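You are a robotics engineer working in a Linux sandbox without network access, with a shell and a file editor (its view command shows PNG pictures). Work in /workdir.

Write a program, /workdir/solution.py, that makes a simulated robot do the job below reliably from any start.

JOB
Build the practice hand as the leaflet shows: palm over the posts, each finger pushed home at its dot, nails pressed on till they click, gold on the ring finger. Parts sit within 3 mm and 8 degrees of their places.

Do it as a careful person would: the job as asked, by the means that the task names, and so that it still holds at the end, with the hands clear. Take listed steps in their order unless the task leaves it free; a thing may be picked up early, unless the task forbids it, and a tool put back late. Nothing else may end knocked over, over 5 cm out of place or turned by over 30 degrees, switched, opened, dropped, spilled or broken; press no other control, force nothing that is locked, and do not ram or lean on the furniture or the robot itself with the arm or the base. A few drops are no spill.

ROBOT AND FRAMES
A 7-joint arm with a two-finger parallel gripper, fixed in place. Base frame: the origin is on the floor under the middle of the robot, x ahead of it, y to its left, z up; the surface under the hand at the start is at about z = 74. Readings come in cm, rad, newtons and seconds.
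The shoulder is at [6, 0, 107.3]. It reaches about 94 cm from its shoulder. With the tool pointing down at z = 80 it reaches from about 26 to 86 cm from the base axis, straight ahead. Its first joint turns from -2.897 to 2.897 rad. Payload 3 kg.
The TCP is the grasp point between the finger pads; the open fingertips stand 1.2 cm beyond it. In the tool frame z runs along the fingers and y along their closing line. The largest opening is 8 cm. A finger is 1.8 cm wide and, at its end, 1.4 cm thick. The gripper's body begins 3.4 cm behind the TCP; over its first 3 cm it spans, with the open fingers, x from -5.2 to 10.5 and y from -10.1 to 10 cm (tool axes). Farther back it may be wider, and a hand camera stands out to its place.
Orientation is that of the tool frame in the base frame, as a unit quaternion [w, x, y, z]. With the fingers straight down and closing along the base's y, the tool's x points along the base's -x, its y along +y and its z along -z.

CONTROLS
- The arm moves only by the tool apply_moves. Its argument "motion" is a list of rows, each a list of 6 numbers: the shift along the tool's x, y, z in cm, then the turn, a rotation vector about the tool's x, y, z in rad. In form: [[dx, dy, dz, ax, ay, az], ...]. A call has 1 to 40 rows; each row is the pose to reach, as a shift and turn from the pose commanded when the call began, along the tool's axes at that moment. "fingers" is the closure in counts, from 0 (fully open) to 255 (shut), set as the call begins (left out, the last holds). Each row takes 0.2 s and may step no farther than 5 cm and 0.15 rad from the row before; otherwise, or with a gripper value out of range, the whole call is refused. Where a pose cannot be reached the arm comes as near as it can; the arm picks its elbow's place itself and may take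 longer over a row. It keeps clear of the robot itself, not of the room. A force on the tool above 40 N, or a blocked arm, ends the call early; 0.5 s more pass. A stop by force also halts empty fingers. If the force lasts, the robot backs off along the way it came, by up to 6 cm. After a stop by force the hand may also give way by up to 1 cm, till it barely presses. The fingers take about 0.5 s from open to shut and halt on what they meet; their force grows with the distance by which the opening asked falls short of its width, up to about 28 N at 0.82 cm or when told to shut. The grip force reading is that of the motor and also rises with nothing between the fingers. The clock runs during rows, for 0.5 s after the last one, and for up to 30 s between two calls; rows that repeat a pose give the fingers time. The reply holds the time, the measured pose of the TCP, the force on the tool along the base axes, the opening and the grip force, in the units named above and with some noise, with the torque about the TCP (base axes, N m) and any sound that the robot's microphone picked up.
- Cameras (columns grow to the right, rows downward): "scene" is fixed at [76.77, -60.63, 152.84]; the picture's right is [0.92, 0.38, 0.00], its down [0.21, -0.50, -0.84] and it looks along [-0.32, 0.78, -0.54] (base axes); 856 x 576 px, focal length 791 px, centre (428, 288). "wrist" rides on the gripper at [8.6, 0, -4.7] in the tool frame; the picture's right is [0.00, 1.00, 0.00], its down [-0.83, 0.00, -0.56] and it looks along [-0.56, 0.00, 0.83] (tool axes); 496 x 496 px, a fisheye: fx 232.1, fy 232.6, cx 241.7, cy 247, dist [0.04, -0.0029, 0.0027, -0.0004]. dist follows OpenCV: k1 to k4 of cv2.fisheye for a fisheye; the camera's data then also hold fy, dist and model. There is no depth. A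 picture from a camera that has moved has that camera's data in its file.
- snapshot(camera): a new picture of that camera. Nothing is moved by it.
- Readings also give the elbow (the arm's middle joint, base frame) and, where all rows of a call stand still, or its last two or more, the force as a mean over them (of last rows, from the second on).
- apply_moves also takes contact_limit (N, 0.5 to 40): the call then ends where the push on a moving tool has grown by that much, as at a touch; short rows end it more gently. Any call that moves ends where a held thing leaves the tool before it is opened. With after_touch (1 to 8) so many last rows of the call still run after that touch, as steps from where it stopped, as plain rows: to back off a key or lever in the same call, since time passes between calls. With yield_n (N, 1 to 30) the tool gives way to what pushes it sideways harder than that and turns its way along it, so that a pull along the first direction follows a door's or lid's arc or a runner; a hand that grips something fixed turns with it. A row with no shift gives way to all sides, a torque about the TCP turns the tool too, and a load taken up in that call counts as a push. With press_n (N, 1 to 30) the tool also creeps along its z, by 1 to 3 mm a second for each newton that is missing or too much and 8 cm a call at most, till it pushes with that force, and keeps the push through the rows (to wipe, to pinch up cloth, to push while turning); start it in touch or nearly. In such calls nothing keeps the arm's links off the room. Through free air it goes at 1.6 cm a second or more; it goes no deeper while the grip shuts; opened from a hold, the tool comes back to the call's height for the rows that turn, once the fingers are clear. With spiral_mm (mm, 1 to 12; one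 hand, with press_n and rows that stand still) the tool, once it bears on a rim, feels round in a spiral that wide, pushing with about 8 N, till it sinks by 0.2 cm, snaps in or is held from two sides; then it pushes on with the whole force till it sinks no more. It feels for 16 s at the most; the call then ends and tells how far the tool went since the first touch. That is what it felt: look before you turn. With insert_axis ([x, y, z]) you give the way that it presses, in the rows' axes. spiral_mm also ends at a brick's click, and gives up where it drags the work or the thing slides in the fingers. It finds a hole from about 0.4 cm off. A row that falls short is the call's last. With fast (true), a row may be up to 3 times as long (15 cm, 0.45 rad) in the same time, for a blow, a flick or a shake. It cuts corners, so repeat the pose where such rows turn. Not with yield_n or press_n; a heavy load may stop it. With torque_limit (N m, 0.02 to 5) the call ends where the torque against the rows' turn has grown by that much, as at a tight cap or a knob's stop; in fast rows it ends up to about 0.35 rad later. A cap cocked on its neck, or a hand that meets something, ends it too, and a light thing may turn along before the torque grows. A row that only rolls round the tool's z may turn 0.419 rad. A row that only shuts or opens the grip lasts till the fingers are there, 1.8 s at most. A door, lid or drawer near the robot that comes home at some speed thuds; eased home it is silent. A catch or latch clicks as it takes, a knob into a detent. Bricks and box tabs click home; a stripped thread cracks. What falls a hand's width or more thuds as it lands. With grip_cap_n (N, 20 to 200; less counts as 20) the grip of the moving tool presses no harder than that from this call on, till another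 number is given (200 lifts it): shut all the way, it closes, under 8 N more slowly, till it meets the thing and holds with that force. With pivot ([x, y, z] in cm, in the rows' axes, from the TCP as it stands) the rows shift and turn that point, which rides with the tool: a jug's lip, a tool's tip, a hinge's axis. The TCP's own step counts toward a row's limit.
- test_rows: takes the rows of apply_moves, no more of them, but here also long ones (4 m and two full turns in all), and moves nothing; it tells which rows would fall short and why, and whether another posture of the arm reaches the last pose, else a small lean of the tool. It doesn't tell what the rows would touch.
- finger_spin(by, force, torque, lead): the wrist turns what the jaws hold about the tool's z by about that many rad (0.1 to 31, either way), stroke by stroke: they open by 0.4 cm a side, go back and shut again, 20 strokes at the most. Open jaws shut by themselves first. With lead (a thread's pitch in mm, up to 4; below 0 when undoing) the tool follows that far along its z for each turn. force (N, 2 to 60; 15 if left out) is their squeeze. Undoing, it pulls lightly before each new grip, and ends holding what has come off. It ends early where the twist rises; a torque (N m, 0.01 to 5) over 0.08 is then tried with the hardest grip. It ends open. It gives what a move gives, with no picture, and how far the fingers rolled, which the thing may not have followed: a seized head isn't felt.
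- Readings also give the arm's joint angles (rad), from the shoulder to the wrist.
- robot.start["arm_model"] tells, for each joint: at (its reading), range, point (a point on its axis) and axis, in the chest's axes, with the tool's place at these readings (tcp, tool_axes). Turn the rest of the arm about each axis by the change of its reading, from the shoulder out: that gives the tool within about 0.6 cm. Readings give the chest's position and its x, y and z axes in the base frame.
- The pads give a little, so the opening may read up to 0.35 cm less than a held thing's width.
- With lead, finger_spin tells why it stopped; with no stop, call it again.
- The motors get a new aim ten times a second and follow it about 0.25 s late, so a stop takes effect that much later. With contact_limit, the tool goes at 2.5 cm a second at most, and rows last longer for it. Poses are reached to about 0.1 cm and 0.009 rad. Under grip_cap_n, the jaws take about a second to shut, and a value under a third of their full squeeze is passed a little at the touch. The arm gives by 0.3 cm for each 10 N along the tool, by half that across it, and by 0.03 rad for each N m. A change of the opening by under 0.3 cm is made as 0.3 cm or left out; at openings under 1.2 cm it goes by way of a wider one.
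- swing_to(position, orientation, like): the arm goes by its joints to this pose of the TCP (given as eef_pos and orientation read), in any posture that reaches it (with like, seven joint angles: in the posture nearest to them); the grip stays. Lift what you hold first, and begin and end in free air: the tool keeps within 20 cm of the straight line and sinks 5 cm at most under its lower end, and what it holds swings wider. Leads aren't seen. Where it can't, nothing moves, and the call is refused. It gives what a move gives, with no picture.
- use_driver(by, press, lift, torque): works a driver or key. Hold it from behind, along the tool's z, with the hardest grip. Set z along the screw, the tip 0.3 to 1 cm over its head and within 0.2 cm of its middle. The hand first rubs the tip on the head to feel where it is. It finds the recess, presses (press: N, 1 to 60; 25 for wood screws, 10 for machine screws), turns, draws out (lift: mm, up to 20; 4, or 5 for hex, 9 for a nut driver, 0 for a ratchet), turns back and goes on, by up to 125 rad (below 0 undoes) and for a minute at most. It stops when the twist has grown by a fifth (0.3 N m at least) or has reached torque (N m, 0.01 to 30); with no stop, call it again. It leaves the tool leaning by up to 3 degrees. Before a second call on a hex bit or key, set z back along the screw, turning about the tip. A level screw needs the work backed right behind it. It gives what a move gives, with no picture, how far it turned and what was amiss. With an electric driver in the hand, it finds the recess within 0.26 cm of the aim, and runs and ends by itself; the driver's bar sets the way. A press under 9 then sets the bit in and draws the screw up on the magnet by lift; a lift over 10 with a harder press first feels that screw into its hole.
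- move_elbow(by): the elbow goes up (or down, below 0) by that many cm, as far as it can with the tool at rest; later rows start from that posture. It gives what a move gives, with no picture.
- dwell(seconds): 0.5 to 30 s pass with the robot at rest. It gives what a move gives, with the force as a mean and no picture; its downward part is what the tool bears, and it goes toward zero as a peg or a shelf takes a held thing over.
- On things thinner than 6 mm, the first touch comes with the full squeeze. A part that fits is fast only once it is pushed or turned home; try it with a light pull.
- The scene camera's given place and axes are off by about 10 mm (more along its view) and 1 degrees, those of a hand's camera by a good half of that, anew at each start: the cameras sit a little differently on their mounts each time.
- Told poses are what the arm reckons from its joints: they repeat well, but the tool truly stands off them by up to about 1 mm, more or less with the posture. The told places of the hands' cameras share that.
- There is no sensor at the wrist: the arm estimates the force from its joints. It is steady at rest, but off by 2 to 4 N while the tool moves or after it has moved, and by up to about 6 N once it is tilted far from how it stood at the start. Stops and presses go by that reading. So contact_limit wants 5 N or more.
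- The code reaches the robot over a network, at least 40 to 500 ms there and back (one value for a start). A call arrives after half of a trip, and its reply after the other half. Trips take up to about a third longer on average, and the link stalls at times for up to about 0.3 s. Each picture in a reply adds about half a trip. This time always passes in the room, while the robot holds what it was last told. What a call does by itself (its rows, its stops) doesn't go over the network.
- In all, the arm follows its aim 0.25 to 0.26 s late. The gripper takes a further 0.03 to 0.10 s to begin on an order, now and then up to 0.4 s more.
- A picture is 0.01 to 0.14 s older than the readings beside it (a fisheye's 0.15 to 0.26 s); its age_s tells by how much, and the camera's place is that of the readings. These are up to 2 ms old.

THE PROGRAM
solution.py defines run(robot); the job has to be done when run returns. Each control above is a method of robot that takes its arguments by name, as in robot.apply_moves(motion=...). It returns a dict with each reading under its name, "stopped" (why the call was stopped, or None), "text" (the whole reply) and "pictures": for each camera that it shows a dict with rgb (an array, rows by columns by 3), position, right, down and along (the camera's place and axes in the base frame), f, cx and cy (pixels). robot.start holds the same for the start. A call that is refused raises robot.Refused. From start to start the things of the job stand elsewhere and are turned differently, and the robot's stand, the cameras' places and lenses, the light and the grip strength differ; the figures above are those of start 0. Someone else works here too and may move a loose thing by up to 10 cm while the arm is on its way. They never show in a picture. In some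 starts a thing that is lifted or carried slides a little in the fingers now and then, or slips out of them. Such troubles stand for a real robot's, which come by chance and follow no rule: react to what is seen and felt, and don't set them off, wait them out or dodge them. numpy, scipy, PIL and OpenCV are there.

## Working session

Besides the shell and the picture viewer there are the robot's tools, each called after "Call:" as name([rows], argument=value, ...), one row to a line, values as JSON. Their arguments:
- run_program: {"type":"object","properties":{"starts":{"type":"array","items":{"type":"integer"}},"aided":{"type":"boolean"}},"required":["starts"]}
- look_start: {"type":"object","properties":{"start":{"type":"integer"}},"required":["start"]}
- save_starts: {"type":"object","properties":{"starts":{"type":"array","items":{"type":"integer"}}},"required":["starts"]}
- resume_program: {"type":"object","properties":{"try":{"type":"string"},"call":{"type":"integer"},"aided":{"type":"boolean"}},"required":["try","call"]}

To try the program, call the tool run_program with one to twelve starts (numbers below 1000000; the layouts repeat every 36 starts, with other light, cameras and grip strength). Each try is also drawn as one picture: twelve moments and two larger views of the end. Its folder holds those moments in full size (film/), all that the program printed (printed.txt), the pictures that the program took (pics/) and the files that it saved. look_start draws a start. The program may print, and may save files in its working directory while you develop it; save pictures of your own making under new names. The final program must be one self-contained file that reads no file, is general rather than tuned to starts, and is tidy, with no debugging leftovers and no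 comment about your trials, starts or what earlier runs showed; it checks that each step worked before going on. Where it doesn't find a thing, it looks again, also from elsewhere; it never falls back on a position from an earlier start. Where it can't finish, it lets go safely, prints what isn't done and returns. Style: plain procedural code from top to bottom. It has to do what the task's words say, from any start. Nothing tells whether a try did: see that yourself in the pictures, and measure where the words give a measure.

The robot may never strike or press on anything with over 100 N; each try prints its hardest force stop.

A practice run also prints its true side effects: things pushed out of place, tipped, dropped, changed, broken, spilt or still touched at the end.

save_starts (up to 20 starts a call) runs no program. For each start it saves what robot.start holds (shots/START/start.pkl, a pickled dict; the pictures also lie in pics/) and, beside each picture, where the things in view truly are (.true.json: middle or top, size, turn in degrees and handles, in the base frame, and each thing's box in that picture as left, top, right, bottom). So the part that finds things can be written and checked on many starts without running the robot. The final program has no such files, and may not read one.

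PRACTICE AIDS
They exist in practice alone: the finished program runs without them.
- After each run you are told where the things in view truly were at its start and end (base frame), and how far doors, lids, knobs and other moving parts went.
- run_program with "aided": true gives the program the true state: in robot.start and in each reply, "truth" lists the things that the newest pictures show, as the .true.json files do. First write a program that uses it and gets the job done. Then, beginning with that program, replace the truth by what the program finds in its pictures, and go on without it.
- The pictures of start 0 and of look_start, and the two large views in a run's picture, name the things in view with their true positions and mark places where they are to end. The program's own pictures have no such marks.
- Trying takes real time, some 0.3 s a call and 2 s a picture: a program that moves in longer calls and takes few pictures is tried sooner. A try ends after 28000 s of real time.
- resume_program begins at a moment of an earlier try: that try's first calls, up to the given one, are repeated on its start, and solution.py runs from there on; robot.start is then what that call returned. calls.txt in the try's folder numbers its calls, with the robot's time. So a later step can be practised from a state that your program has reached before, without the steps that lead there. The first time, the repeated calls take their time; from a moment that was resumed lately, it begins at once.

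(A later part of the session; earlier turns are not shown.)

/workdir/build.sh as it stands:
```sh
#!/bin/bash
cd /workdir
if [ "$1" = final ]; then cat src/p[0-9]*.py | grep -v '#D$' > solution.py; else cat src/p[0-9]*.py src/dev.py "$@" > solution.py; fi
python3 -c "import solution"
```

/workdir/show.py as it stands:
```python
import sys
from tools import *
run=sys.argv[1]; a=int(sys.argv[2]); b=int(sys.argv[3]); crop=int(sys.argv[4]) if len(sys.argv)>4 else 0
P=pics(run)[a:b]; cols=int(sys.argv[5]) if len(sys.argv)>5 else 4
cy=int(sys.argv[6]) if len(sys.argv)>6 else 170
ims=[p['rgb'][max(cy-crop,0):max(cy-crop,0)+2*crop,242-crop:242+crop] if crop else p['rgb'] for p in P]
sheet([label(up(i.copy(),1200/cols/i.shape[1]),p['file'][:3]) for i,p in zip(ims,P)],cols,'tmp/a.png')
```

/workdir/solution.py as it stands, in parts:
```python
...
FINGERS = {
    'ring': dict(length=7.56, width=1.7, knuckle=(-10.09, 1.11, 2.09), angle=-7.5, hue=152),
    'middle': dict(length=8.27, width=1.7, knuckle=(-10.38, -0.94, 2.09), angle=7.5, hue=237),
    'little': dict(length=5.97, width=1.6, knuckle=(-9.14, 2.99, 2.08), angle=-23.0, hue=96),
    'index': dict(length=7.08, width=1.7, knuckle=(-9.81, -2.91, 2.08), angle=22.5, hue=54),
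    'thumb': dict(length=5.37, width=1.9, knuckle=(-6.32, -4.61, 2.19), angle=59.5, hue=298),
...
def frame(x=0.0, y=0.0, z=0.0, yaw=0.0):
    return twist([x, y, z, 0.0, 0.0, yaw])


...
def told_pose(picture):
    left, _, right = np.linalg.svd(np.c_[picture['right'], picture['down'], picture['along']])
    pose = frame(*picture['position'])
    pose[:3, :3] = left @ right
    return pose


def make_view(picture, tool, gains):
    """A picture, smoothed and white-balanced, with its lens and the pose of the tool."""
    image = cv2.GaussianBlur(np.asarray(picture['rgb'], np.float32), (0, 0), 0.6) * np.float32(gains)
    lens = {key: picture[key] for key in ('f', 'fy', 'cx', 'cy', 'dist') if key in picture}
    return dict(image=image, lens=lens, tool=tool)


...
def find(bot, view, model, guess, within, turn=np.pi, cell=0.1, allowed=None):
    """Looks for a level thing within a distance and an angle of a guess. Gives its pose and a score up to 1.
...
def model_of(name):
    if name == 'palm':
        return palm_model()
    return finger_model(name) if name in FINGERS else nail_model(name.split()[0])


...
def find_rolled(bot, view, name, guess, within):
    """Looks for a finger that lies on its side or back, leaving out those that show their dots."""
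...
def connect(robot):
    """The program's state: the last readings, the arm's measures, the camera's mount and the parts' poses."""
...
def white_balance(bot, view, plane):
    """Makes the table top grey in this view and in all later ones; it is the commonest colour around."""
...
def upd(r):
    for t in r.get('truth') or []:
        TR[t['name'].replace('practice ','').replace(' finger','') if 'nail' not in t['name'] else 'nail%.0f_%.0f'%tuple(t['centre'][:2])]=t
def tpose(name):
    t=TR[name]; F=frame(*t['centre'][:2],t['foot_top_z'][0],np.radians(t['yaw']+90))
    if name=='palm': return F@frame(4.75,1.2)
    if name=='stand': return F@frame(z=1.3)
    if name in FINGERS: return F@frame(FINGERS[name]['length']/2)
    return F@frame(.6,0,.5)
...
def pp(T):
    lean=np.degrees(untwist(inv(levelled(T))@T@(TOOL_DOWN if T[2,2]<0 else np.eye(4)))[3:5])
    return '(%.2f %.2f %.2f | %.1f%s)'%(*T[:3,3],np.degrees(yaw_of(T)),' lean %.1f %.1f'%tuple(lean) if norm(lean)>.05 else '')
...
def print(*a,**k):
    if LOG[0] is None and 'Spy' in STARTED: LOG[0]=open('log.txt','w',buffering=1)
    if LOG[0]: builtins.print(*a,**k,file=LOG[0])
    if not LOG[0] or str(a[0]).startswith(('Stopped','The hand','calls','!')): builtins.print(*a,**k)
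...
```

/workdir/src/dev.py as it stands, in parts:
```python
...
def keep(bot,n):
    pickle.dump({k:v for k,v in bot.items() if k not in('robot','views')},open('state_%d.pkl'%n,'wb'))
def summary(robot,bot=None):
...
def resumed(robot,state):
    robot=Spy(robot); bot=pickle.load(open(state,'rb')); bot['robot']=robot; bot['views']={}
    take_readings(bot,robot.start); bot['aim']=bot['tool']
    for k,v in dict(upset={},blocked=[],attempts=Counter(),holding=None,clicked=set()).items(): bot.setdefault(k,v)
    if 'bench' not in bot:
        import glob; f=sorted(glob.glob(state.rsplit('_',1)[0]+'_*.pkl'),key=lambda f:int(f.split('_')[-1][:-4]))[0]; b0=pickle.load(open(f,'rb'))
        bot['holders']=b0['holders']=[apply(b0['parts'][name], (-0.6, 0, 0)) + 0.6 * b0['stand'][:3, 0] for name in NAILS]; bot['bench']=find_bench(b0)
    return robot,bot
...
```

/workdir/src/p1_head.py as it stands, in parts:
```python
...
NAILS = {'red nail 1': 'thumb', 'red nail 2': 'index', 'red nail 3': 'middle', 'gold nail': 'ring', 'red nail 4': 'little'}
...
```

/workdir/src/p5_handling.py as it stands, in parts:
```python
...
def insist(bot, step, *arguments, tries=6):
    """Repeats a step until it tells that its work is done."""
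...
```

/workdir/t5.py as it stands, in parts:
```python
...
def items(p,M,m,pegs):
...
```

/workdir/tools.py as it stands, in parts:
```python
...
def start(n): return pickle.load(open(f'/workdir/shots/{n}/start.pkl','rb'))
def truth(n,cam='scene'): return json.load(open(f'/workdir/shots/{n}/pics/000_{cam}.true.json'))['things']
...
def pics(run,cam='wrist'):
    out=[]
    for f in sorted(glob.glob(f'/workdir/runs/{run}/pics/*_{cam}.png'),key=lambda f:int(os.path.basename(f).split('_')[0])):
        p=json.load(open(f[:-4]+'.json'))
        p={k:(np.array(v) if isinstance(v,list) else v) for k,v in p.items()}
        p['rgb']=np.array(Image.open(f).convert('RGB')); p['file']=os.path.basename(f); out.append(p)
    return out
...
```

```bash
cd /workdir && cat runs/026_start0/log.txt | cut -c1-120 | grep -v "^      #" ; python3 show.py 026_start0 1 14 0 4 && cat tools.py
```

```text
! start middle (-0.85 27.82 -0.70 | 9.0) tilt 0
!   low False left -0.03 w 1.51 1.51
! after middle (-8.23 13.67 -1.30 | 33.0) tilt 89
!   low True left -0.05 w 0.0 0.0
! after middle (-8.22 14.16 -1.30 | 53.0) tilt 89
!   low True left 0.00 w 0.0 0.0
! after middle (-8.15 14.74 -1.30 | 58.0) tilt 89
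!   low True left 0.02 w 0.0 0.0
! after middle (-8.24 15.45 -1.30 | 74.0) tilt 89
!   low True left -0.02 w 0.0 0.0
! after middle (-9.45 16.01 -1.30 | 77.0) tilt 89
!   low False left -0.03 w 1.44 1.44
! after middle (-8.10 14.32 -1.40 | -2.0) tilt 176
! start thumb (-1.35 34.17 -0.70 | 0.0) tilt 0
!   low False left -0.01 w 1.76 1.76
! after thumb (4.55 13.45 -1.20 | 0.0) tilt 90
!   low True left 0.01 w 1.37 1.37
! after thumb (4.31 13.64 -1.40 | 13.0) tilt 173
!   low True left 0.04 w 1.62 1.62
! after thumb (4.47 12.87 -1.20 | 8.0) tilt 90
!   low True left 0.03 w 1.33 1.33
! after thumb (4.52 14.23 -1.30 | 22.0) tilt 0
import pickle, json, numpy as np, cv2
from PIL import Image
def sheet(ims, cols, path):
    h=max(i.shape[0] for i in ims); w=max(i.shape[1] for i in ims)
    rows=(len(ims)+cols-1)//cols
    S=np.zeros((rows*h,cols*w,3),np.uint8)
    for k,i in enumerate(ims):
        S[(k//cols)*h:(k//cols)*h+i.shape[0],(k%cols)*w:(k%cols)*w+i.shape[1]]=i
    Image.fromarray(S).save(path)
def start(n): return pickle.load(open(f'/workdir/shots/{n}/start.pkl','rb'))
def truth(n,cam='scene'): return json.load(open(f'/workdir/shots/{n}/pics/000_{cam}.true.json'))['things']
import glob, os
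from scipy.spatial.transform import Rotation as Ro
np.set_printoptions(precision=3,suppress=True,linewidth=200)
def pics(run,cam='wrist'):
    out=[]
    for f in sorted(glob.glob(f'/workdir/runs/{run}/pics/*_{cam}.png'),key=lambda f:int(os.path.basename(f).split('_')[0])):
        p=json.load(open(f[:-4]+'.json'))
        p={k:(np.array(v) if isinstance(v,list) else v) for k,v in p.items()}
        p['rgb']=np.array(Image.open(f).convert('RGB')); p['file']=os.path.basename(f); out.append(p)
    return out
def label(im,t):
    im=np.ascontiguousarray(im); cv2.putText(im,str(t),(3,14),0,.5,(0,255,255),1,cv2.LINE_AA); return im
def up(im,k): return cv2.resize(im,None,fx=k,fy=k,interpolation=cv2.INTER_CUBIC if k>1 else cv2.INTER_AREA)
```

View /workdir/tmp/a.png

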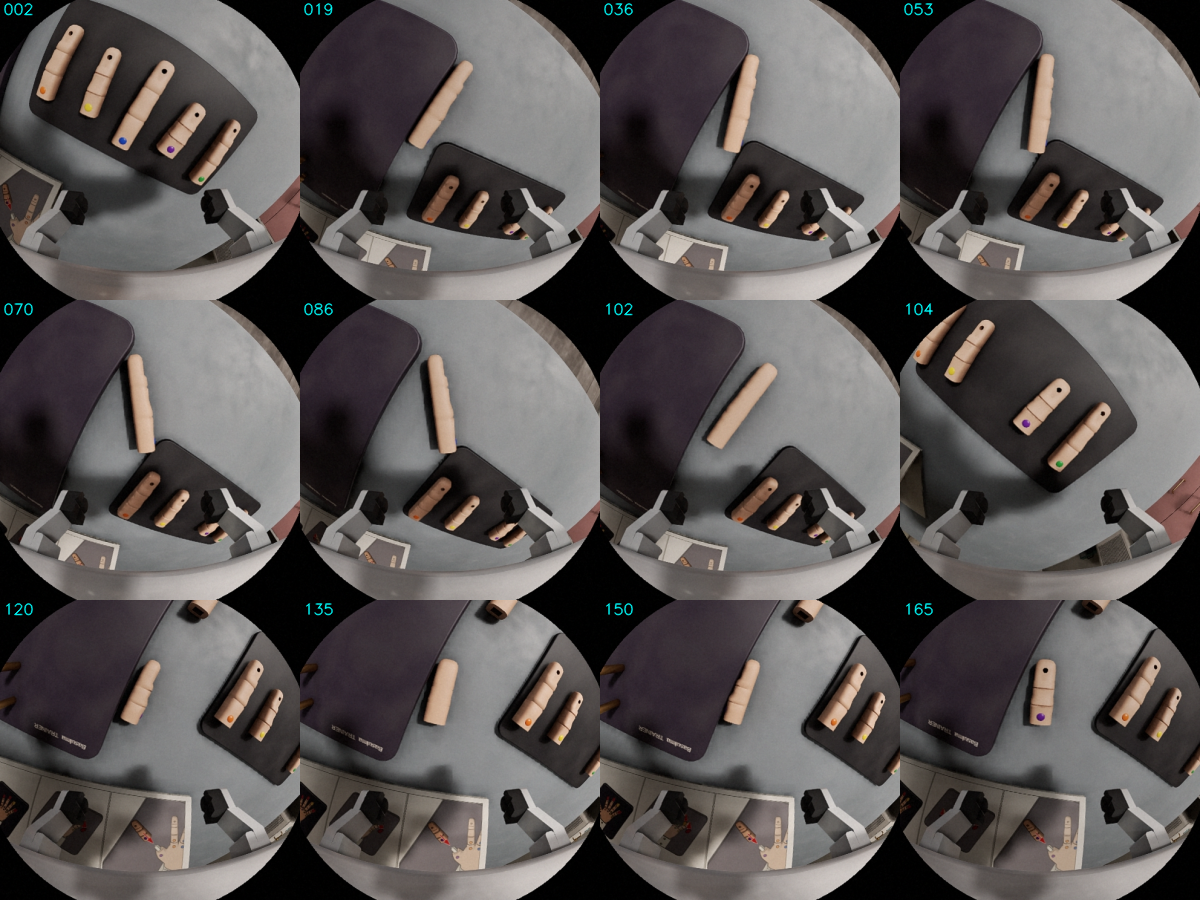

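```bash
cd /workdir && cat > t22.py <<'EOF'
from dv import *
import solution as S, time
class R: pass
r=R(); r.start=start(0)
bot=connect(r); upd({'truth':truth(0)}); bot['stand']=st=tpose('stand')
P={int(p['file'][:3]):p for p in pics('026_start0')}
def V(k): p=P[k]; return dict(make_view(p,told_pose(p)@inv(bot['told_mount']),bot['gains']),opening=8)
white_balance(bot,V(19),frame(*st[:2,3],74))
for k,name,c in [(19,'middle',(-8.23,13.67,-1.3)),(36,'middle',(-8.22,14.16,-1.3)),(70,'middle',(-8.24,15.45,-1.3)),(102,'middle',(-8.1,14.3,-1.3)),(120,'thumb',(4.55,13.45,-1.2)),(135,'thumb',(4.31,13.64,-1.3)),(150,'thumb',(4.47,12.87,-1.2)),(165,'thumb',(4.52,14.23,-1.3))]:
    g=st@frame(*c)@frame(FINGERS[name]['length']/2+1,1); t=time.time()
    for within in (3,17):
        pose,sc=find_rolled(bot,V(k),name,g,within)
        print(k,name,within,c,round(sc,2),pp(inv(st)@pose@frame(-FINGERS[name]['length']/2)),'dot',round(find(bot,V(k),model_of(name),g,within)[1],2),round(time.time()-t,1))
EOF
python3 t22.py
```

```text
19 middle 3 (-8.23, 13.67, -1.3) 0.92 (-8.42 12.75 -1.30 | -178.2) dot 0.0 0.7
19 middle 17 (-8.23, 13.67, -1.3) 0.98 (0.73 24.77 -1.30 | -161.1) dot 0.0 2.6
36 middle 3 (-8.22, 14.16, -1.3) 0.93 (-8.50 13.29 -1.30 | 21.3) dot 0.0 0.6
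36 middle 17 (-8.22, 14.16, -1.3) 0.97 (0.57 25.17 -1.30 | -161.5) dot 0.0 2.4
70 middle 3 (-8.24, 15.45, -1.3) 0.94 (-8.48 14.66 -1.30 | -140.3) dot 0.24 0.5
70 middle 17 (-8.24, 15.45, -1.3) 0.96 (0.40 26.24 -1.30 | -165.9) dot 0.24 2.5
102 middle 3 (-8.1, 14.3, -1.3) 0.94 (-8.35 13.42 -1.30 | -1.2) dot 0.0 0.6
102 middle 17 (-8.1, 14.3, -1.3) 0.94 (-8.35 13.42 -1.30 | -1.2) dot 0.0 2.6
120 thumb 3 (4.55, 13.45, -1.2) 0.99 (4.08 12.60 -1.20 | -178.5) dot 0.0 0.9
120 thumb 17 (4.55, 13.45, -1.2) 0.99 (4.08 12.60 -1.20 | -178.5) dot 0.0 3.4
135 thumb 3 (4.31, 13.64, -1.3) 0.99 (3.78 12.80 -1.30 | -166.5) dot 0.0 0.5
135 thumb 17 (4.31, 13.64, -1.3) 0.99 (3.78 12.80 -1.30 | -166.5) dot 0.0 2.5
150 thumb 3 (4.47, 12.87, -1.2) 0.97 (4.00 12.21 -1.20 | -176.1) dot 0.13 0.6
150 thumb 17 (4.47, 12.87, -1.2) 0.97 (4.00 12.21 -1.20 | -176.1) dot 0.13 2.6
165 thumb 3 (4.52, 14.23, -1.3) 0.94 (3.44 13.28 -1.30 | -156.5) dot 0.89 0.6
165 thumb 17 (4.52, 14.23, -1.3) 0.94 (3.44 13.28 -1.30 | -156.5) dot 0.89 2.5
```

```bash
cd /workdir && cat src/exp11.py | head -14; tail -5 runs/020_start37/calls.txt; cat runs/020_start37/log.txt | cut -c1-150 | tail -20; cat runs/015_start37/log.txt | sed -n 134,177p | cut -c1-170
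```

```text
def run(robot):
    robot,bot=resumed(robot,'/workdir/runs/020_start37/state_31.pkl')
    B=frame(32.2,64.8,74.6,np.radians(56))
    def nails():
        TR.clear(); look_at(bot,B[:3,3],16); b=TR['finger board']; B[:]=frame(*b['centre'][:2],74.6,np.radians(b['yaw']+90)); print('! board',pp(B),[(t['centre'],t['tilt']) for k,t in TR.items() if k.startswith('nail') and t['centre'][1]>45])
        return sorted([t for k,t in TR.items() if k.startswith('nail') and t['centre'][1]>45],key=lambda t:-t['centre'][0])
    def show(note):
        TR.clear(); look(bot)
        r=bot['reply']
        print('!   ',note,'w',r['width'],'gf',r['grasp_force'],'F',r['force'],[(t['centre'],t['tilt']) for k,t in TR.items() if k.startswith('nail') and norm(np.array(t['centre'])-bot['tool'][:3,3])<3.2])
    def flip(t,p0,jx,opening,p1,mode):
        N=frame(*t['centre'][:2],74.6,np.radians(t['yaw']-90))@frame(.6)
        print('! flip',t['centre'],t['yaw'],p0,jx,opening,p1,mode)
        p0,p1=np.radians(p0),np.radians(p1)
242 459.6 s apply_moves
243 460.5 s apply_moves
244 461.7 s apply_moves
245 465.0 s apply_moves
246 465.2 s snapshot
! board (32.20 64.80 74.60 | 56.0) (-4.97 28.34 -0.70 | 19.2)
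   plan red nail 1 cost 0.0 turn 0 (-0.20 0.00 1.03 | -0.0) 0
   plan red nail 1 cost 0.0 turn 0 (-0.20 0.00 1.03 | -0.0) 0
   plan red nail 1 cost 0.6 turn 0 (-0.22 0.00 1.09 | -0.0 lean 0.0 -6.0) 0
   plan red nail 1 cost 2.2 turn 0 (-0.25 0.00 1.14 | -0.0 lean 0.0 -15.0) 0
! [40.0, 59.5, 75.0] 152.0 tilt 174
! [35.0, 61.5, 75.0] 180.0 tilt 174
! [31.1, 64.8, 75.0] 150.0 tilt 174
! [27.1, 66.6, 75.0] 169.0 tilt 174
! [87.3, 24.9, 76.0] -48.0 tilt 0
calls 31
===== the nail of the thumb finger 215 371.7
   hand 0.78 0.98 (59.08 50.91 75.35 | 36.9) err (-0.00 -0.01 0.05 | -0.1)
   finger thumb 0.98 1.0 (-0.00 -0.03 0.04 | -0.2)
   inspect red nail 1 0.83 (77.10 15.59 75.70 | 41.9)
   inspect red nail 1 0.84 (77.03 15.66 75.70 | 42.7)
   loose fit 0.98 (76.97 15.61 76.11 | 43.3 lean -1.3 -2.0)
   inspected red nail 1 0.97 (76.98 15.61 76.09 | 43.0) err (-0.04 0.05 0.09 | 1.0)
   plan red nail 1 cost 0.0 turn 0 (-0.20 0.00 1.03 | -0.0) 0
   confirm red nail 1 0.99 (-0.04 -0.03 0.00 | 0.6)
   gripped red nail 1 1.19 (-0.01 0.05 0.02 | -0.1 lean -0.1 -0.4)
   hole 1.0 (-0.01 -0.01 0.00 | -0.0)
      feel [0.06 0.04 0.76] [-1.2 -0.1 -1. ] [0. 0.]
      feel [ 0.06 -0.    0.66] [-1.  0. -2.] [0. 0.]
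      feel [0.05 0.03 0.57] [-1.  -2.1 -1.4] [0. 0.]
      feel [0.02 0.03 0.44] [-1.2 -1.6 -1.4] [0. 0.]
      feel [0.05 0.03 0.34] [ 0.  -1.9 -2.3] [0. 0.]
      feel [ 0.04 -0.    0.26] [-0.6 -1.6 -1.3] [0. 0.]
      feel [0.05 0.03 0.18] [-0.7 -1.3 -0.1] [0. 0.]
      feel [0.05 0.03 0.13] [-0.8 -1.7  1.3] [0. 0.]
   pin 0 0 (0.03 -0.05 0.13 | -0.1 lean -0.0 -0.3)
   hand 0.6 0.98 (59.05 50.93 75.37 | 36.9) err (-0.01 0.02 0.07 | -0.1)
   nail on red nail 1 0.86 0.98 (0.02 -0.03 0.18 | -0.3)
      feel [0.05 0.06 2.07] [ 0.1 -0.4 -1.4] [0. 0.]
      feel [0.04 0.07 1.97] [-0.4 -1.3 -1.8] [0. 0.]
      feel [0.04 0.06 1.86] [-1.2 -0.4 -0.8] [0. 0.]
      feel [0.04 0.06 1.67] [-2.  -0.5 -1.2] [0. 0.]
      feel [0.05 0.07 1.64] [-1.4 -0.1  0.5] [0. 0.]
      feel [0.05 0.07 1.63] [-1.4 -0.5  1.9] [0. 0.]
      feel [0.04 0.06 1.53] [-0.8 -1.8  3.3] [0. 0.]
      feel [0.05 0.08 1.52] [-1.1 -2.1  3.8] [0. 0.]
      feel [0.09 0.1  1.44] [-1.8 -1.7  6.7] [0. 0.]
      feel [-0.    0.04  1.43] [0.2 1.2 8.1] [-0.08 -0.09]
      feel [0.02 0.05 1.4 ] [-1.2  0.3  9.5] [-0.07 -0.1 ]
      feel [0.01 0.03 1.38] [-0.8  0.8 11. ] [-0.1  -0.13]
      feel [0.03 0.04 1.34] [-1.5  0.5 12.9] [-0.11 -0.14]
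      feel [0.04 0.04 1.34] [-1.3  0.4 13. ] [-0.15 -0.16]
      feel [0.02 0.02 1.33] [-0.6  1.4 14.2] [-0.18 -0.18]
      feel [-0.01  0.02  1.31] [-0.7  0.4 16.1] [-0.2  -0.18]
      feel [0.01 0.01 1.3 ] [-1.9  1.1 17.7] [-0.2  -0.19]
      #267 {} [57.43, 38.2, 78.18] F [1.8, 0.8, 25.8] w 0.0 None snap
      feel [0.03 0.05 1.41] [-0.3  0.6 23.3] [-0.22 -0.18]
   hand 0.61 0.98 (59.05 50.93 75.36 | 36.9) err (-0.00 0.02 0.06 | -0.1)
   nail on red nail 1 0.88 0.94 (-0.03 0.01 0.05 | -0.5)
===== the nail of the index finger 273 457.1
```

```bash
cd /workdir && cat >> src/dev.py <<'EOF'

def all_steps():
    steps = [('the palm', mount_palm, ())]
    steps += [('the %s finger' % name, mount_finger, (name,)) for name in FINGERS]
    steps += [('the nail of the %s finger' % finger, mount_nail, (name,)) for name, finger in NAILS.items()]
    return steps + [('the last check of the %s finger' % finger, mount_nail, (name,)) for name, finger in NAILS.items()]
def go_on(robot,bot,steps):
    try:
        for s in steps:
            print('=====', s[0], robot.n, bot['reply']['time']); keep(bot,robot.n)
            insist(bot,s[1],*s[2],tries=24)
    except Trouble as t: print('Stopped',t)
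    summary(robot,bot)
EOF
cat > src/exp15.py <<'EOF'
def run(robot):
    robot,bot=resumed(robot,'/workdir/runs/015_start37/state_215.pkl')
    print('bench',pp(bot['bench']))
    go_on(robot,bot,all_steps()[6:8])
EOF
./build.sh src/exp15.py
```

```text
(no output)
```

Call:
resume_program(try="020_start37", call=246, aided=true)

```text
start 37: the program ran to its end; ended at 1090 s after 292 calls; force stops 1, the hardest at 347 N; side effects: hand middle on the floor; hand little on the floor; hand index on the floor; picture: runs/027_start37/film.png
truly, at the start (base frame, cm): practice stand middle [53.2, 45.1, 76.2], turned -53.0 degrees; practice palm middle [75.6, 27.8, 75.9], turned -48.0 degrees; practice ring finger middle [24.9, 69.7, 75.4], turned -31.0 degrees; practice thumb middle [28.7, 67.1, 75.4], turned -38.0 degrees; practice middle finger middle [32.2, 64.8, 75.4], turned -34.0 degrees; practice little finger middle [35.6, 62.5, 75.4], turned -29.0 degrees; practice index finger middle [41.7, 61.6, 75.4], turned -16.0 degrees; practice nail middle [76.6, 15.2, 76.0], turned -48.0 degrees; practice nail middle [79.3, 17.6, 76.0], turned -48.0 degrees; practice nail middle [81.9, 20.0, 76.0], turned -48.0 degrees; practice nail middle [84.6, 22.5, 76.0], turned -48.0 degrees; practice nail middle [87.3, 24.9, 76.0], turned -48.0 degrees; finger board middle [32.2, 64.8, 74.3], turned -34.0 degrees
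truly, at the end (base frame, cm): practice stand middle [45.3, 47.3, 76.2], turned -84.0 degrees; practice palm middle [64.6, 52.3, 75.2], turned 8.0 degrees; practice index finger middle [-99.3, 65.2, 0.8], turned 24.0 degrees; practice nail middle [38.4, 67.0, 75.0], turned 160.0 degrees; practice nail middle [28.7, 70.9, 75.0], turned 158.0 degrees; practice nail middle [24.6, 72.3, 75.0], turned 177.0 degrees; practice nail middle [87.3, 24.9, 76.0], turned -48.0 degrees; practice hand leaflet middle [67.6, 72.1, 87.3], turned -48.0 degrees; palm board middle [77.5, 25.7, 75.0], turned -48.0 degrees; finger board middle [29.8, 71.2, 74.3], turned -26.0 degrees
Stopped the palm is not to be found
calls 292 pics 94 sim None real 898
```

```bash
cd /workdir && grep -v "feel" runs/027_start37/log.txt | cut -c1-190 | head -150
```

```text
bench (76.15 22.12 74.60 | 132.4)
===== the nail of the thumb finger 0 465.2
   hand 0.74 0.97 (59.04 50.94 75.34 | 36.9) err (-0.01 0.04 0.04 | -0.1)
   finger thumb 0.98 1.0 (-0.02 -0.04 0.04 | -0.3)
   inspect red nail 1 [0. 0.] (76.28 14.88 75.70 | -134.4)
   search red nail 1 0.53 (87.69 25.03 75.70 | -135.0)
   search red nail 1 0.0 (70.52 22.66 75.70 | -0.0)
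   search red nail 1 0.89 (34.87 62.35 75.70 | 88.2)
   inspect red nail 1 [0.89 0.89] (34.71 62.05 75.70 | 85.7)
   loose fit 1.0 (34.98 62.07 75.01 | 89.7 lean 1.1 -5.2)
   pin shows 0.8
   inspected red nail 1 UPSET (34.98 62.05 74.95 | 89.7) err (-1.15 -0.02 0.05 | 179.7)
   plan red nail 1 cost 0.0 own 0.0 turn 0 slide 0.0 (-0.50 0.00 0.90 | -0.0) [True, False, False]
   gripped red nail 1 1.22 (-0.04 -0.03 -0.04 | 0.2 lean -0.1 -0.2)
      #25 {'contact_limit': 5} [75.77, 22.39, 75.85] F [1.8, 1.8, 2.3] w 1.22 row 11: changed by as much as was asked; 
   set down red nail 1 (0.00 -0.09 -0.14 | -0.0 lean 0.3 0.1)
   hand 0.75 0.97 (59.06 50.95 75.33 | 36.9) err (0.01 0.03 0.03 | -0.1)
   finger thumb 0.98 1.0 (-0.01 -0.04 0.02 | -0.2)
   inspect red nail 1 [0.9  0.92] (76.02 22.05 75.05 | -46.6)
   loose fit 1.0 (76.09 21.98 74.99 | -47.5 lean 2.8 -5.6)
   pin shows 0.77
   inspected red nail 1 UPSET (76.07 21.99 74.93 | -47.5) err (-1.16 -0.00 0.03 | -179.5)
      #38 {'contact_limit': 5} [75.85, 22.26, 76.05] F [1.2, 1.5, 2.7] w 2.75 row 9: changed by as much as was asked;  
      #39 {'contact_limit': 5} [75.88, 22.27, 76.07] F [0.6, 0.7, 2.2] w 2.75 row 5: changed by as much as was asked;  
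   board at 74.67 [0.6, 0.7, 2.2]
   pinch 1.42 1.39 1.5
   pinch 1.38 1.42 0.6
   pinch 1.35 1.39 2.8
   hand 0.74 0.97 (59.07 50.93 75.36 | 36.9) err (0.01 0.01 0.06 | -0.1)
   finger thumb 0.98 1.0 (-0.00 -0.03 0.03 | -0.2)
   inspect red nail 1 [0.82 0.87] (74.10 24.14 75.17 | 127.7)
   loose fit 0.91 (74.18 24.05 75.07 | 128.1 lean -4.6 -12.2)
   pin shows -0.0
   inspected red nail 1  (74.18 24.05 75.10 | 129.2 lean -0.2 -14.0) err (0.02 0.04 0.40 | -0.8 lean -0.2 -14.0)
   plan red nail 1 cost 0.0 own 0.0 turn 0 slide 0.0 (-0.20 0.00 1.03 | -0.0) [True]
   confirm red nail 1 0.82 (0.08 -0.07 -0.00 | 2.2)
   gripped red nail 1 1.22 (0.00 -0.01 0.05 | 0.4 lean 0.1 0.2)
   hole 1.0 (-0.03 0.01 0.00 | 0.0)
   pin 0 0 (0.03 -0.08 0.11 | -0.3 lean -0.1 -0.2)
   hand 0.6 0.98 (59.03 50.96 75.33 | 37.1) err (-0.01 0.05 0.03 | 0.1)
   nail on red nail 1 0.87 0.99 (0.03 -0.13 0.13 | -0.2)
   pin shows -0.0
      #103 {} [57.53, 38.21, 78.18] F [0.0, -1.1, 25.5] w 0.0 None snap
   hand 0.61 0.98 (59.02 50.93 75.33 | 37.0) err (-0.04 0.04 0.03 | -0.0)
   nail on red nail 1 0.86 0.97 (-0.01 -0.12 0.00 | -0.9)
   pin shows -0.0
===== the nail of the index finger 109 683.6
   hand 0.92 0.93 (59.02 50.94 75.33 | 37.1) err (-0.03 0.05 0.03 | 0.1)
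   finger index 0.96 0.91 (-0.01 0.02 0.03 | -0.8)
   inspect red nail 2 [0. 0.] (79.78 17.98 75.70 | 30.8)
   search red nail 2 0.5 (87.69 25.03 75.70 | -135.5)
   search red nail 2 0.64 (57.04 38.27 75.70 | -79.8)
   inspect red nail 2 [0.36 0.4 ] (57.96 37.05 75.70 | 111.0)
   loose fit 0.96 (57.46 38.23 76.60 | 94.5 lean 4.9 1.7)
   pin shows -0.0
   inspected red nail 2  (57.46 38.23 76.61 | 95.1) err (-0.07 -0.02 0.01 | -0.9)
   plan red nail 2 cost 0.0 own 0.0 turn 0 slide 0.0 (-0.20 0.00 1.03 | -0.0) [True]
   confirm red nail 2 0.89 (0.03 -0.06 0.00 | 0.8)
   gripped red nail 2 1.59 (-0.09 0.01 -0.03 | 0.1)
      #132 {} [51.9, 38.05, 80.31] F [1.5, 0.0, 2.0] w 0.0 row 7: the held thing left the tool; the thud
Trying again: the arm did not get where it was sent (stopped in row 7: the held thing left the tool; the commanded pose is now the measured one)
   hand 0.64 0.94 (57.86 50.16 75.33 | 26.9) err (-0.01 0.04 0.03 | -0.1)
   finger index 0.91 0.96 (-0.18 0.04 0.02 | -1.0)
   confirm index 1.0 (0.03 0.03 0.00 | 0.2)
   gripped index 1.45 (-0.03 -0.04 0.00 | -0.2 lean -0.1 -0.0)
      #144 {'contact_limit': 6} [45.91, 37.86, 76.79] F [3.4, 0.6, 0.8] w 1.45 row 5: changed by as much as was asked;  
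   pushed index 0.16 (-0.01 -0.01 -0.02 | -0.3 lean 0.1 -0.0) [3.4, 0.6, 0.8]
   hand 0.88 0.93 (57.94 50.23 75.32 | 27.0) err (-0.04 0.02 0.02 | -0.0)
   finger index 0.97 0.93 (-0.09 0.04 0.03 | 0.3)
   inspect red nail 2 [0.77 0.84] (54.33 37.61 75.70 | 78.7)
   loose fit 0.94 (53.83 37.77 76.62 | 78.8 lean 3.1 1.8)
   pin shows -0.0
   inspected red nail 2  (53.83 37.77 76.65 | 79.5) err (-0.03 0.06 0.05 | -1.5)
   plan red nail 2 cost 0.3 own 0.0 turn 0 slide 0.0 (-0.20 0.00 1.03 | -0.0) [True]
   confirm red nail 2 0.92 (0.02 -0.02 0.00 | 1.5)
   gripped red nail 2 1.59 (-0.03 -0.01 0.05 | 0.1 lean 0.0 0.2)
      #161 {} [49.53, 38.42, 80.15] F [0.8, -2.3, 2.4] w 0.0 row 5: the held thing left the tool; the 
Trying again: the arm did not get where it was sent (stopped in row 5: the held thing left the tool; the commanded pose is now the measured one)
   hand 0.85 0.9 (57.18 49.67 75.34 | 21.0) err (-0.00 0.06 0.04 | -0.0)
   finger index 0.94 0.9 (-0.19 0.04 0.05 | 0.8)
   confirm index 1.0 (-0.05 0.02 0.00 | 0.3)
   gripped index 1.45 (-0.01 0.02 -0.04 | 0.1 lean -0.1 0.3)
   pushed index 0.06 (0.09 0.01 0.02 | -0.0 lean 0.3 0.0) [-0.2, -0.8, 1.2]
   hand 0.93 0.9 (57.28 49.73 75.33 | 20.9) err (-0.02 0.01 0.03 | -0.1)
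   finger index 0.96 0.91 (-0.00 0.02 0.03 | 0.3)
   inspect red nail 2 [0.76 0.84] (52.06 36.61 75.70 | -110.4)
   loose fit 0.97 (51.89 37.66 76.58 | 73.9 lean 2.3 1.5)
   pin shows -0.0
   inspected red nail 2  (51.88 37.66 76.60 | 74.5) err (-0.01 -0.04 -0.00 | -1.5)
   plan red nail 2 cost 0.0 own 0.0 turn 0 slide 0.0 (-0.20 0.00 1.03 | -0.0) [True]
   confirm red nail 2 0.87 (0.05 0.02 0.00 | 1.5)
   gripped red nail 2 1.59 (0.01 0.00 -0.01 | -0.3 lean 0.1 0.2)
      #190 {} [46.54, 39.13, 80.27] F [1.4, 0.0, -0.2] w 0.0 row 6: the held thing left the tool; the 
Trying again: the arm did not get where it was sent (stopped in row 6: the held thing left the tool; the commanded pose is now the measured one)
   hand 0.92 0.88 (56.07 49.29 75.33 | 14.5) err (-0.00 0.00 0.03 | -0.5)
   finger index 0.92 0.88 (-0.05 0.01 0.06 | -2.7)
   inspect red nail 2 [0.37 0.84] (49.77 37.64 75.70 | -83.1)
   loose fit 0.98 (49.24 37.87 76.57 | 66.4 lean 2.6 1.0)
   pin shows -0.0
   inspected red nail 2  (49.24 37.87 76.58 | 66.7) err (-0.07 -0.04 -0.02 | -0.3)
   plan red nail 2 cost 3.6 own 1.8 turn 15 slide 0.0 (-0.20 0.00 1.03 | -0.0) [True]
   confirm red nail 2 0.92 (0.07 0.04 0.00 | 2.3)
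   gripped red nail 2 1.62 (0.05 -0.18 -0.01 | 0.4 lean 0.3 -0.0)
      #207 {} [45.27, 41.57, 82.79] F [0.4, 0.0, -0.2] w 0.0 row 9: passed its limit at 347 N (the re thud, thud, thud, thud
      #208 {'fingers': 230} [45.29, 41.43, 82.53] F [0.8, 0.8, 2.2] w 0.81 None thud, thud, thud, thud
      #209 {} [45.29, 41.3, 83.29] F [1.6, 1.3, 1.5] w 0.81 None thud, thud
Trying again: the arm did not get where it was sent (stopped in row 9: the force on the tool passed its limit at 347 N (the readings are from after the stop); the commanded pose is now the m
   hand 0.0 0.15 (56.09 49.26 75.42 | 14.7) err (-6.58 7.65 2.02 | -83.3)
   inspect palm [0. 0.] (56.07 49.29 75.33 | 14.5)
   search palm 0.18 (63.03 46.77 75.30 | -87.7)
   search palm 0.0 (74.92 22.66 74.60 | -0.0)
   search palm 0.11 (18.95 74.94 74.60 | 160.7)
   search palm 0.17 (62.36 46.40 75.30 | -91.2)
   search palm 0.13 (63.31 47.72 74.60 | -51.7)
   search palm 0.0 (55.71 18.28 74.60 | -0.0)
   search palm 0.13 (18.15 66.61 74.60 | -152.6)
   search palm 0.0 (40.53 31.90 74.60 | -0.0)
   search palm 0.0 (80.90 4.65 74.60 | -0.0)
   search palm 0.1 (17.06 74.37 74.60 | 171.8)
   search palm 0.0 (89.72 26.24 74.60 | -0.0)
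   search palm 0.1 (47.72 84.89 74.60 | -179.1)
   search palm 0.18 (63.63 47.74 75.30 | -83.1)
   search palm 0.0 (74.92 22.66 74.60 | -0.0)
   search palm 0.1 (19.46 75.22 74.60 | 153.8)
   search palm 0.18 (62.35 46.37 75.30 | -91.2)
   search palm 0.13 (62.28 47.70 74.60 | -62.0)
   search palm 0.0 (55.71 18.28 74.60 | -0.0)
   search palm 0.13 (18.15 66.53 74.60 | -152.3)
   search palm 0.0 (40.53 31.90 74.60 | -0.0)
   search palm 0.0 (80.90 4.65 74.60 | -0.0)
   search palm 0.0 (23.00 78.73 74.60 | -0.0)
   search palm 0.0 (89.72 26.24 74.60 | -0.0)
   search palm 0.12 (45.98 84.00 74.60 | 175.5)
   search palm 0.18 (63.18 46.83 75.30 | -86.5)
   search palm 0.0 (74.92 22.66 74.60 | -0.0)
   search palm 0.1 (19.58 75.63 74.60 | 152.2)
   search palm 0.18 (62.37 46.38 75.30 | -91.5)
   search palm 0.13 (62.93 47.64 74.60 | -55.0)
   search palm 0.0 (55.71 18.28 74.60 | -0.0)
   search palm 0.13 (18.25 66.51 74.60 | -151.4)
   search palm 0.0 (40.53 31.90 74.60 | -0.0)
   search palm 0.0 (80.90 4.65 74.60 | -0.0)
   search palm 0.0 (23.00 78.73 74.60 | -0.0)
   search palm 0.0 (89.72 26.24 74.60 | -0.0)
   search palm 0.11 (47.67 84.85 74.60 | -178.8)
Stopped the palm is not to be found
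TRUE palm (10.25 6.48 -1.90 | 92.0)
TRUE ring (29.15 58.59 -1.40 | 94.5) nail (2.11 16.93 -1.60 | -108.5)
TRUE middle (-223.61 -179.92 -75.70 | 99.5) nail (7.94 19.73 -1.60 | -123.5)
TRUE little (-57.87 207.30 -75.30 | 80.0) nail (-3.95 12.79 -1.60 | -93.0)
```

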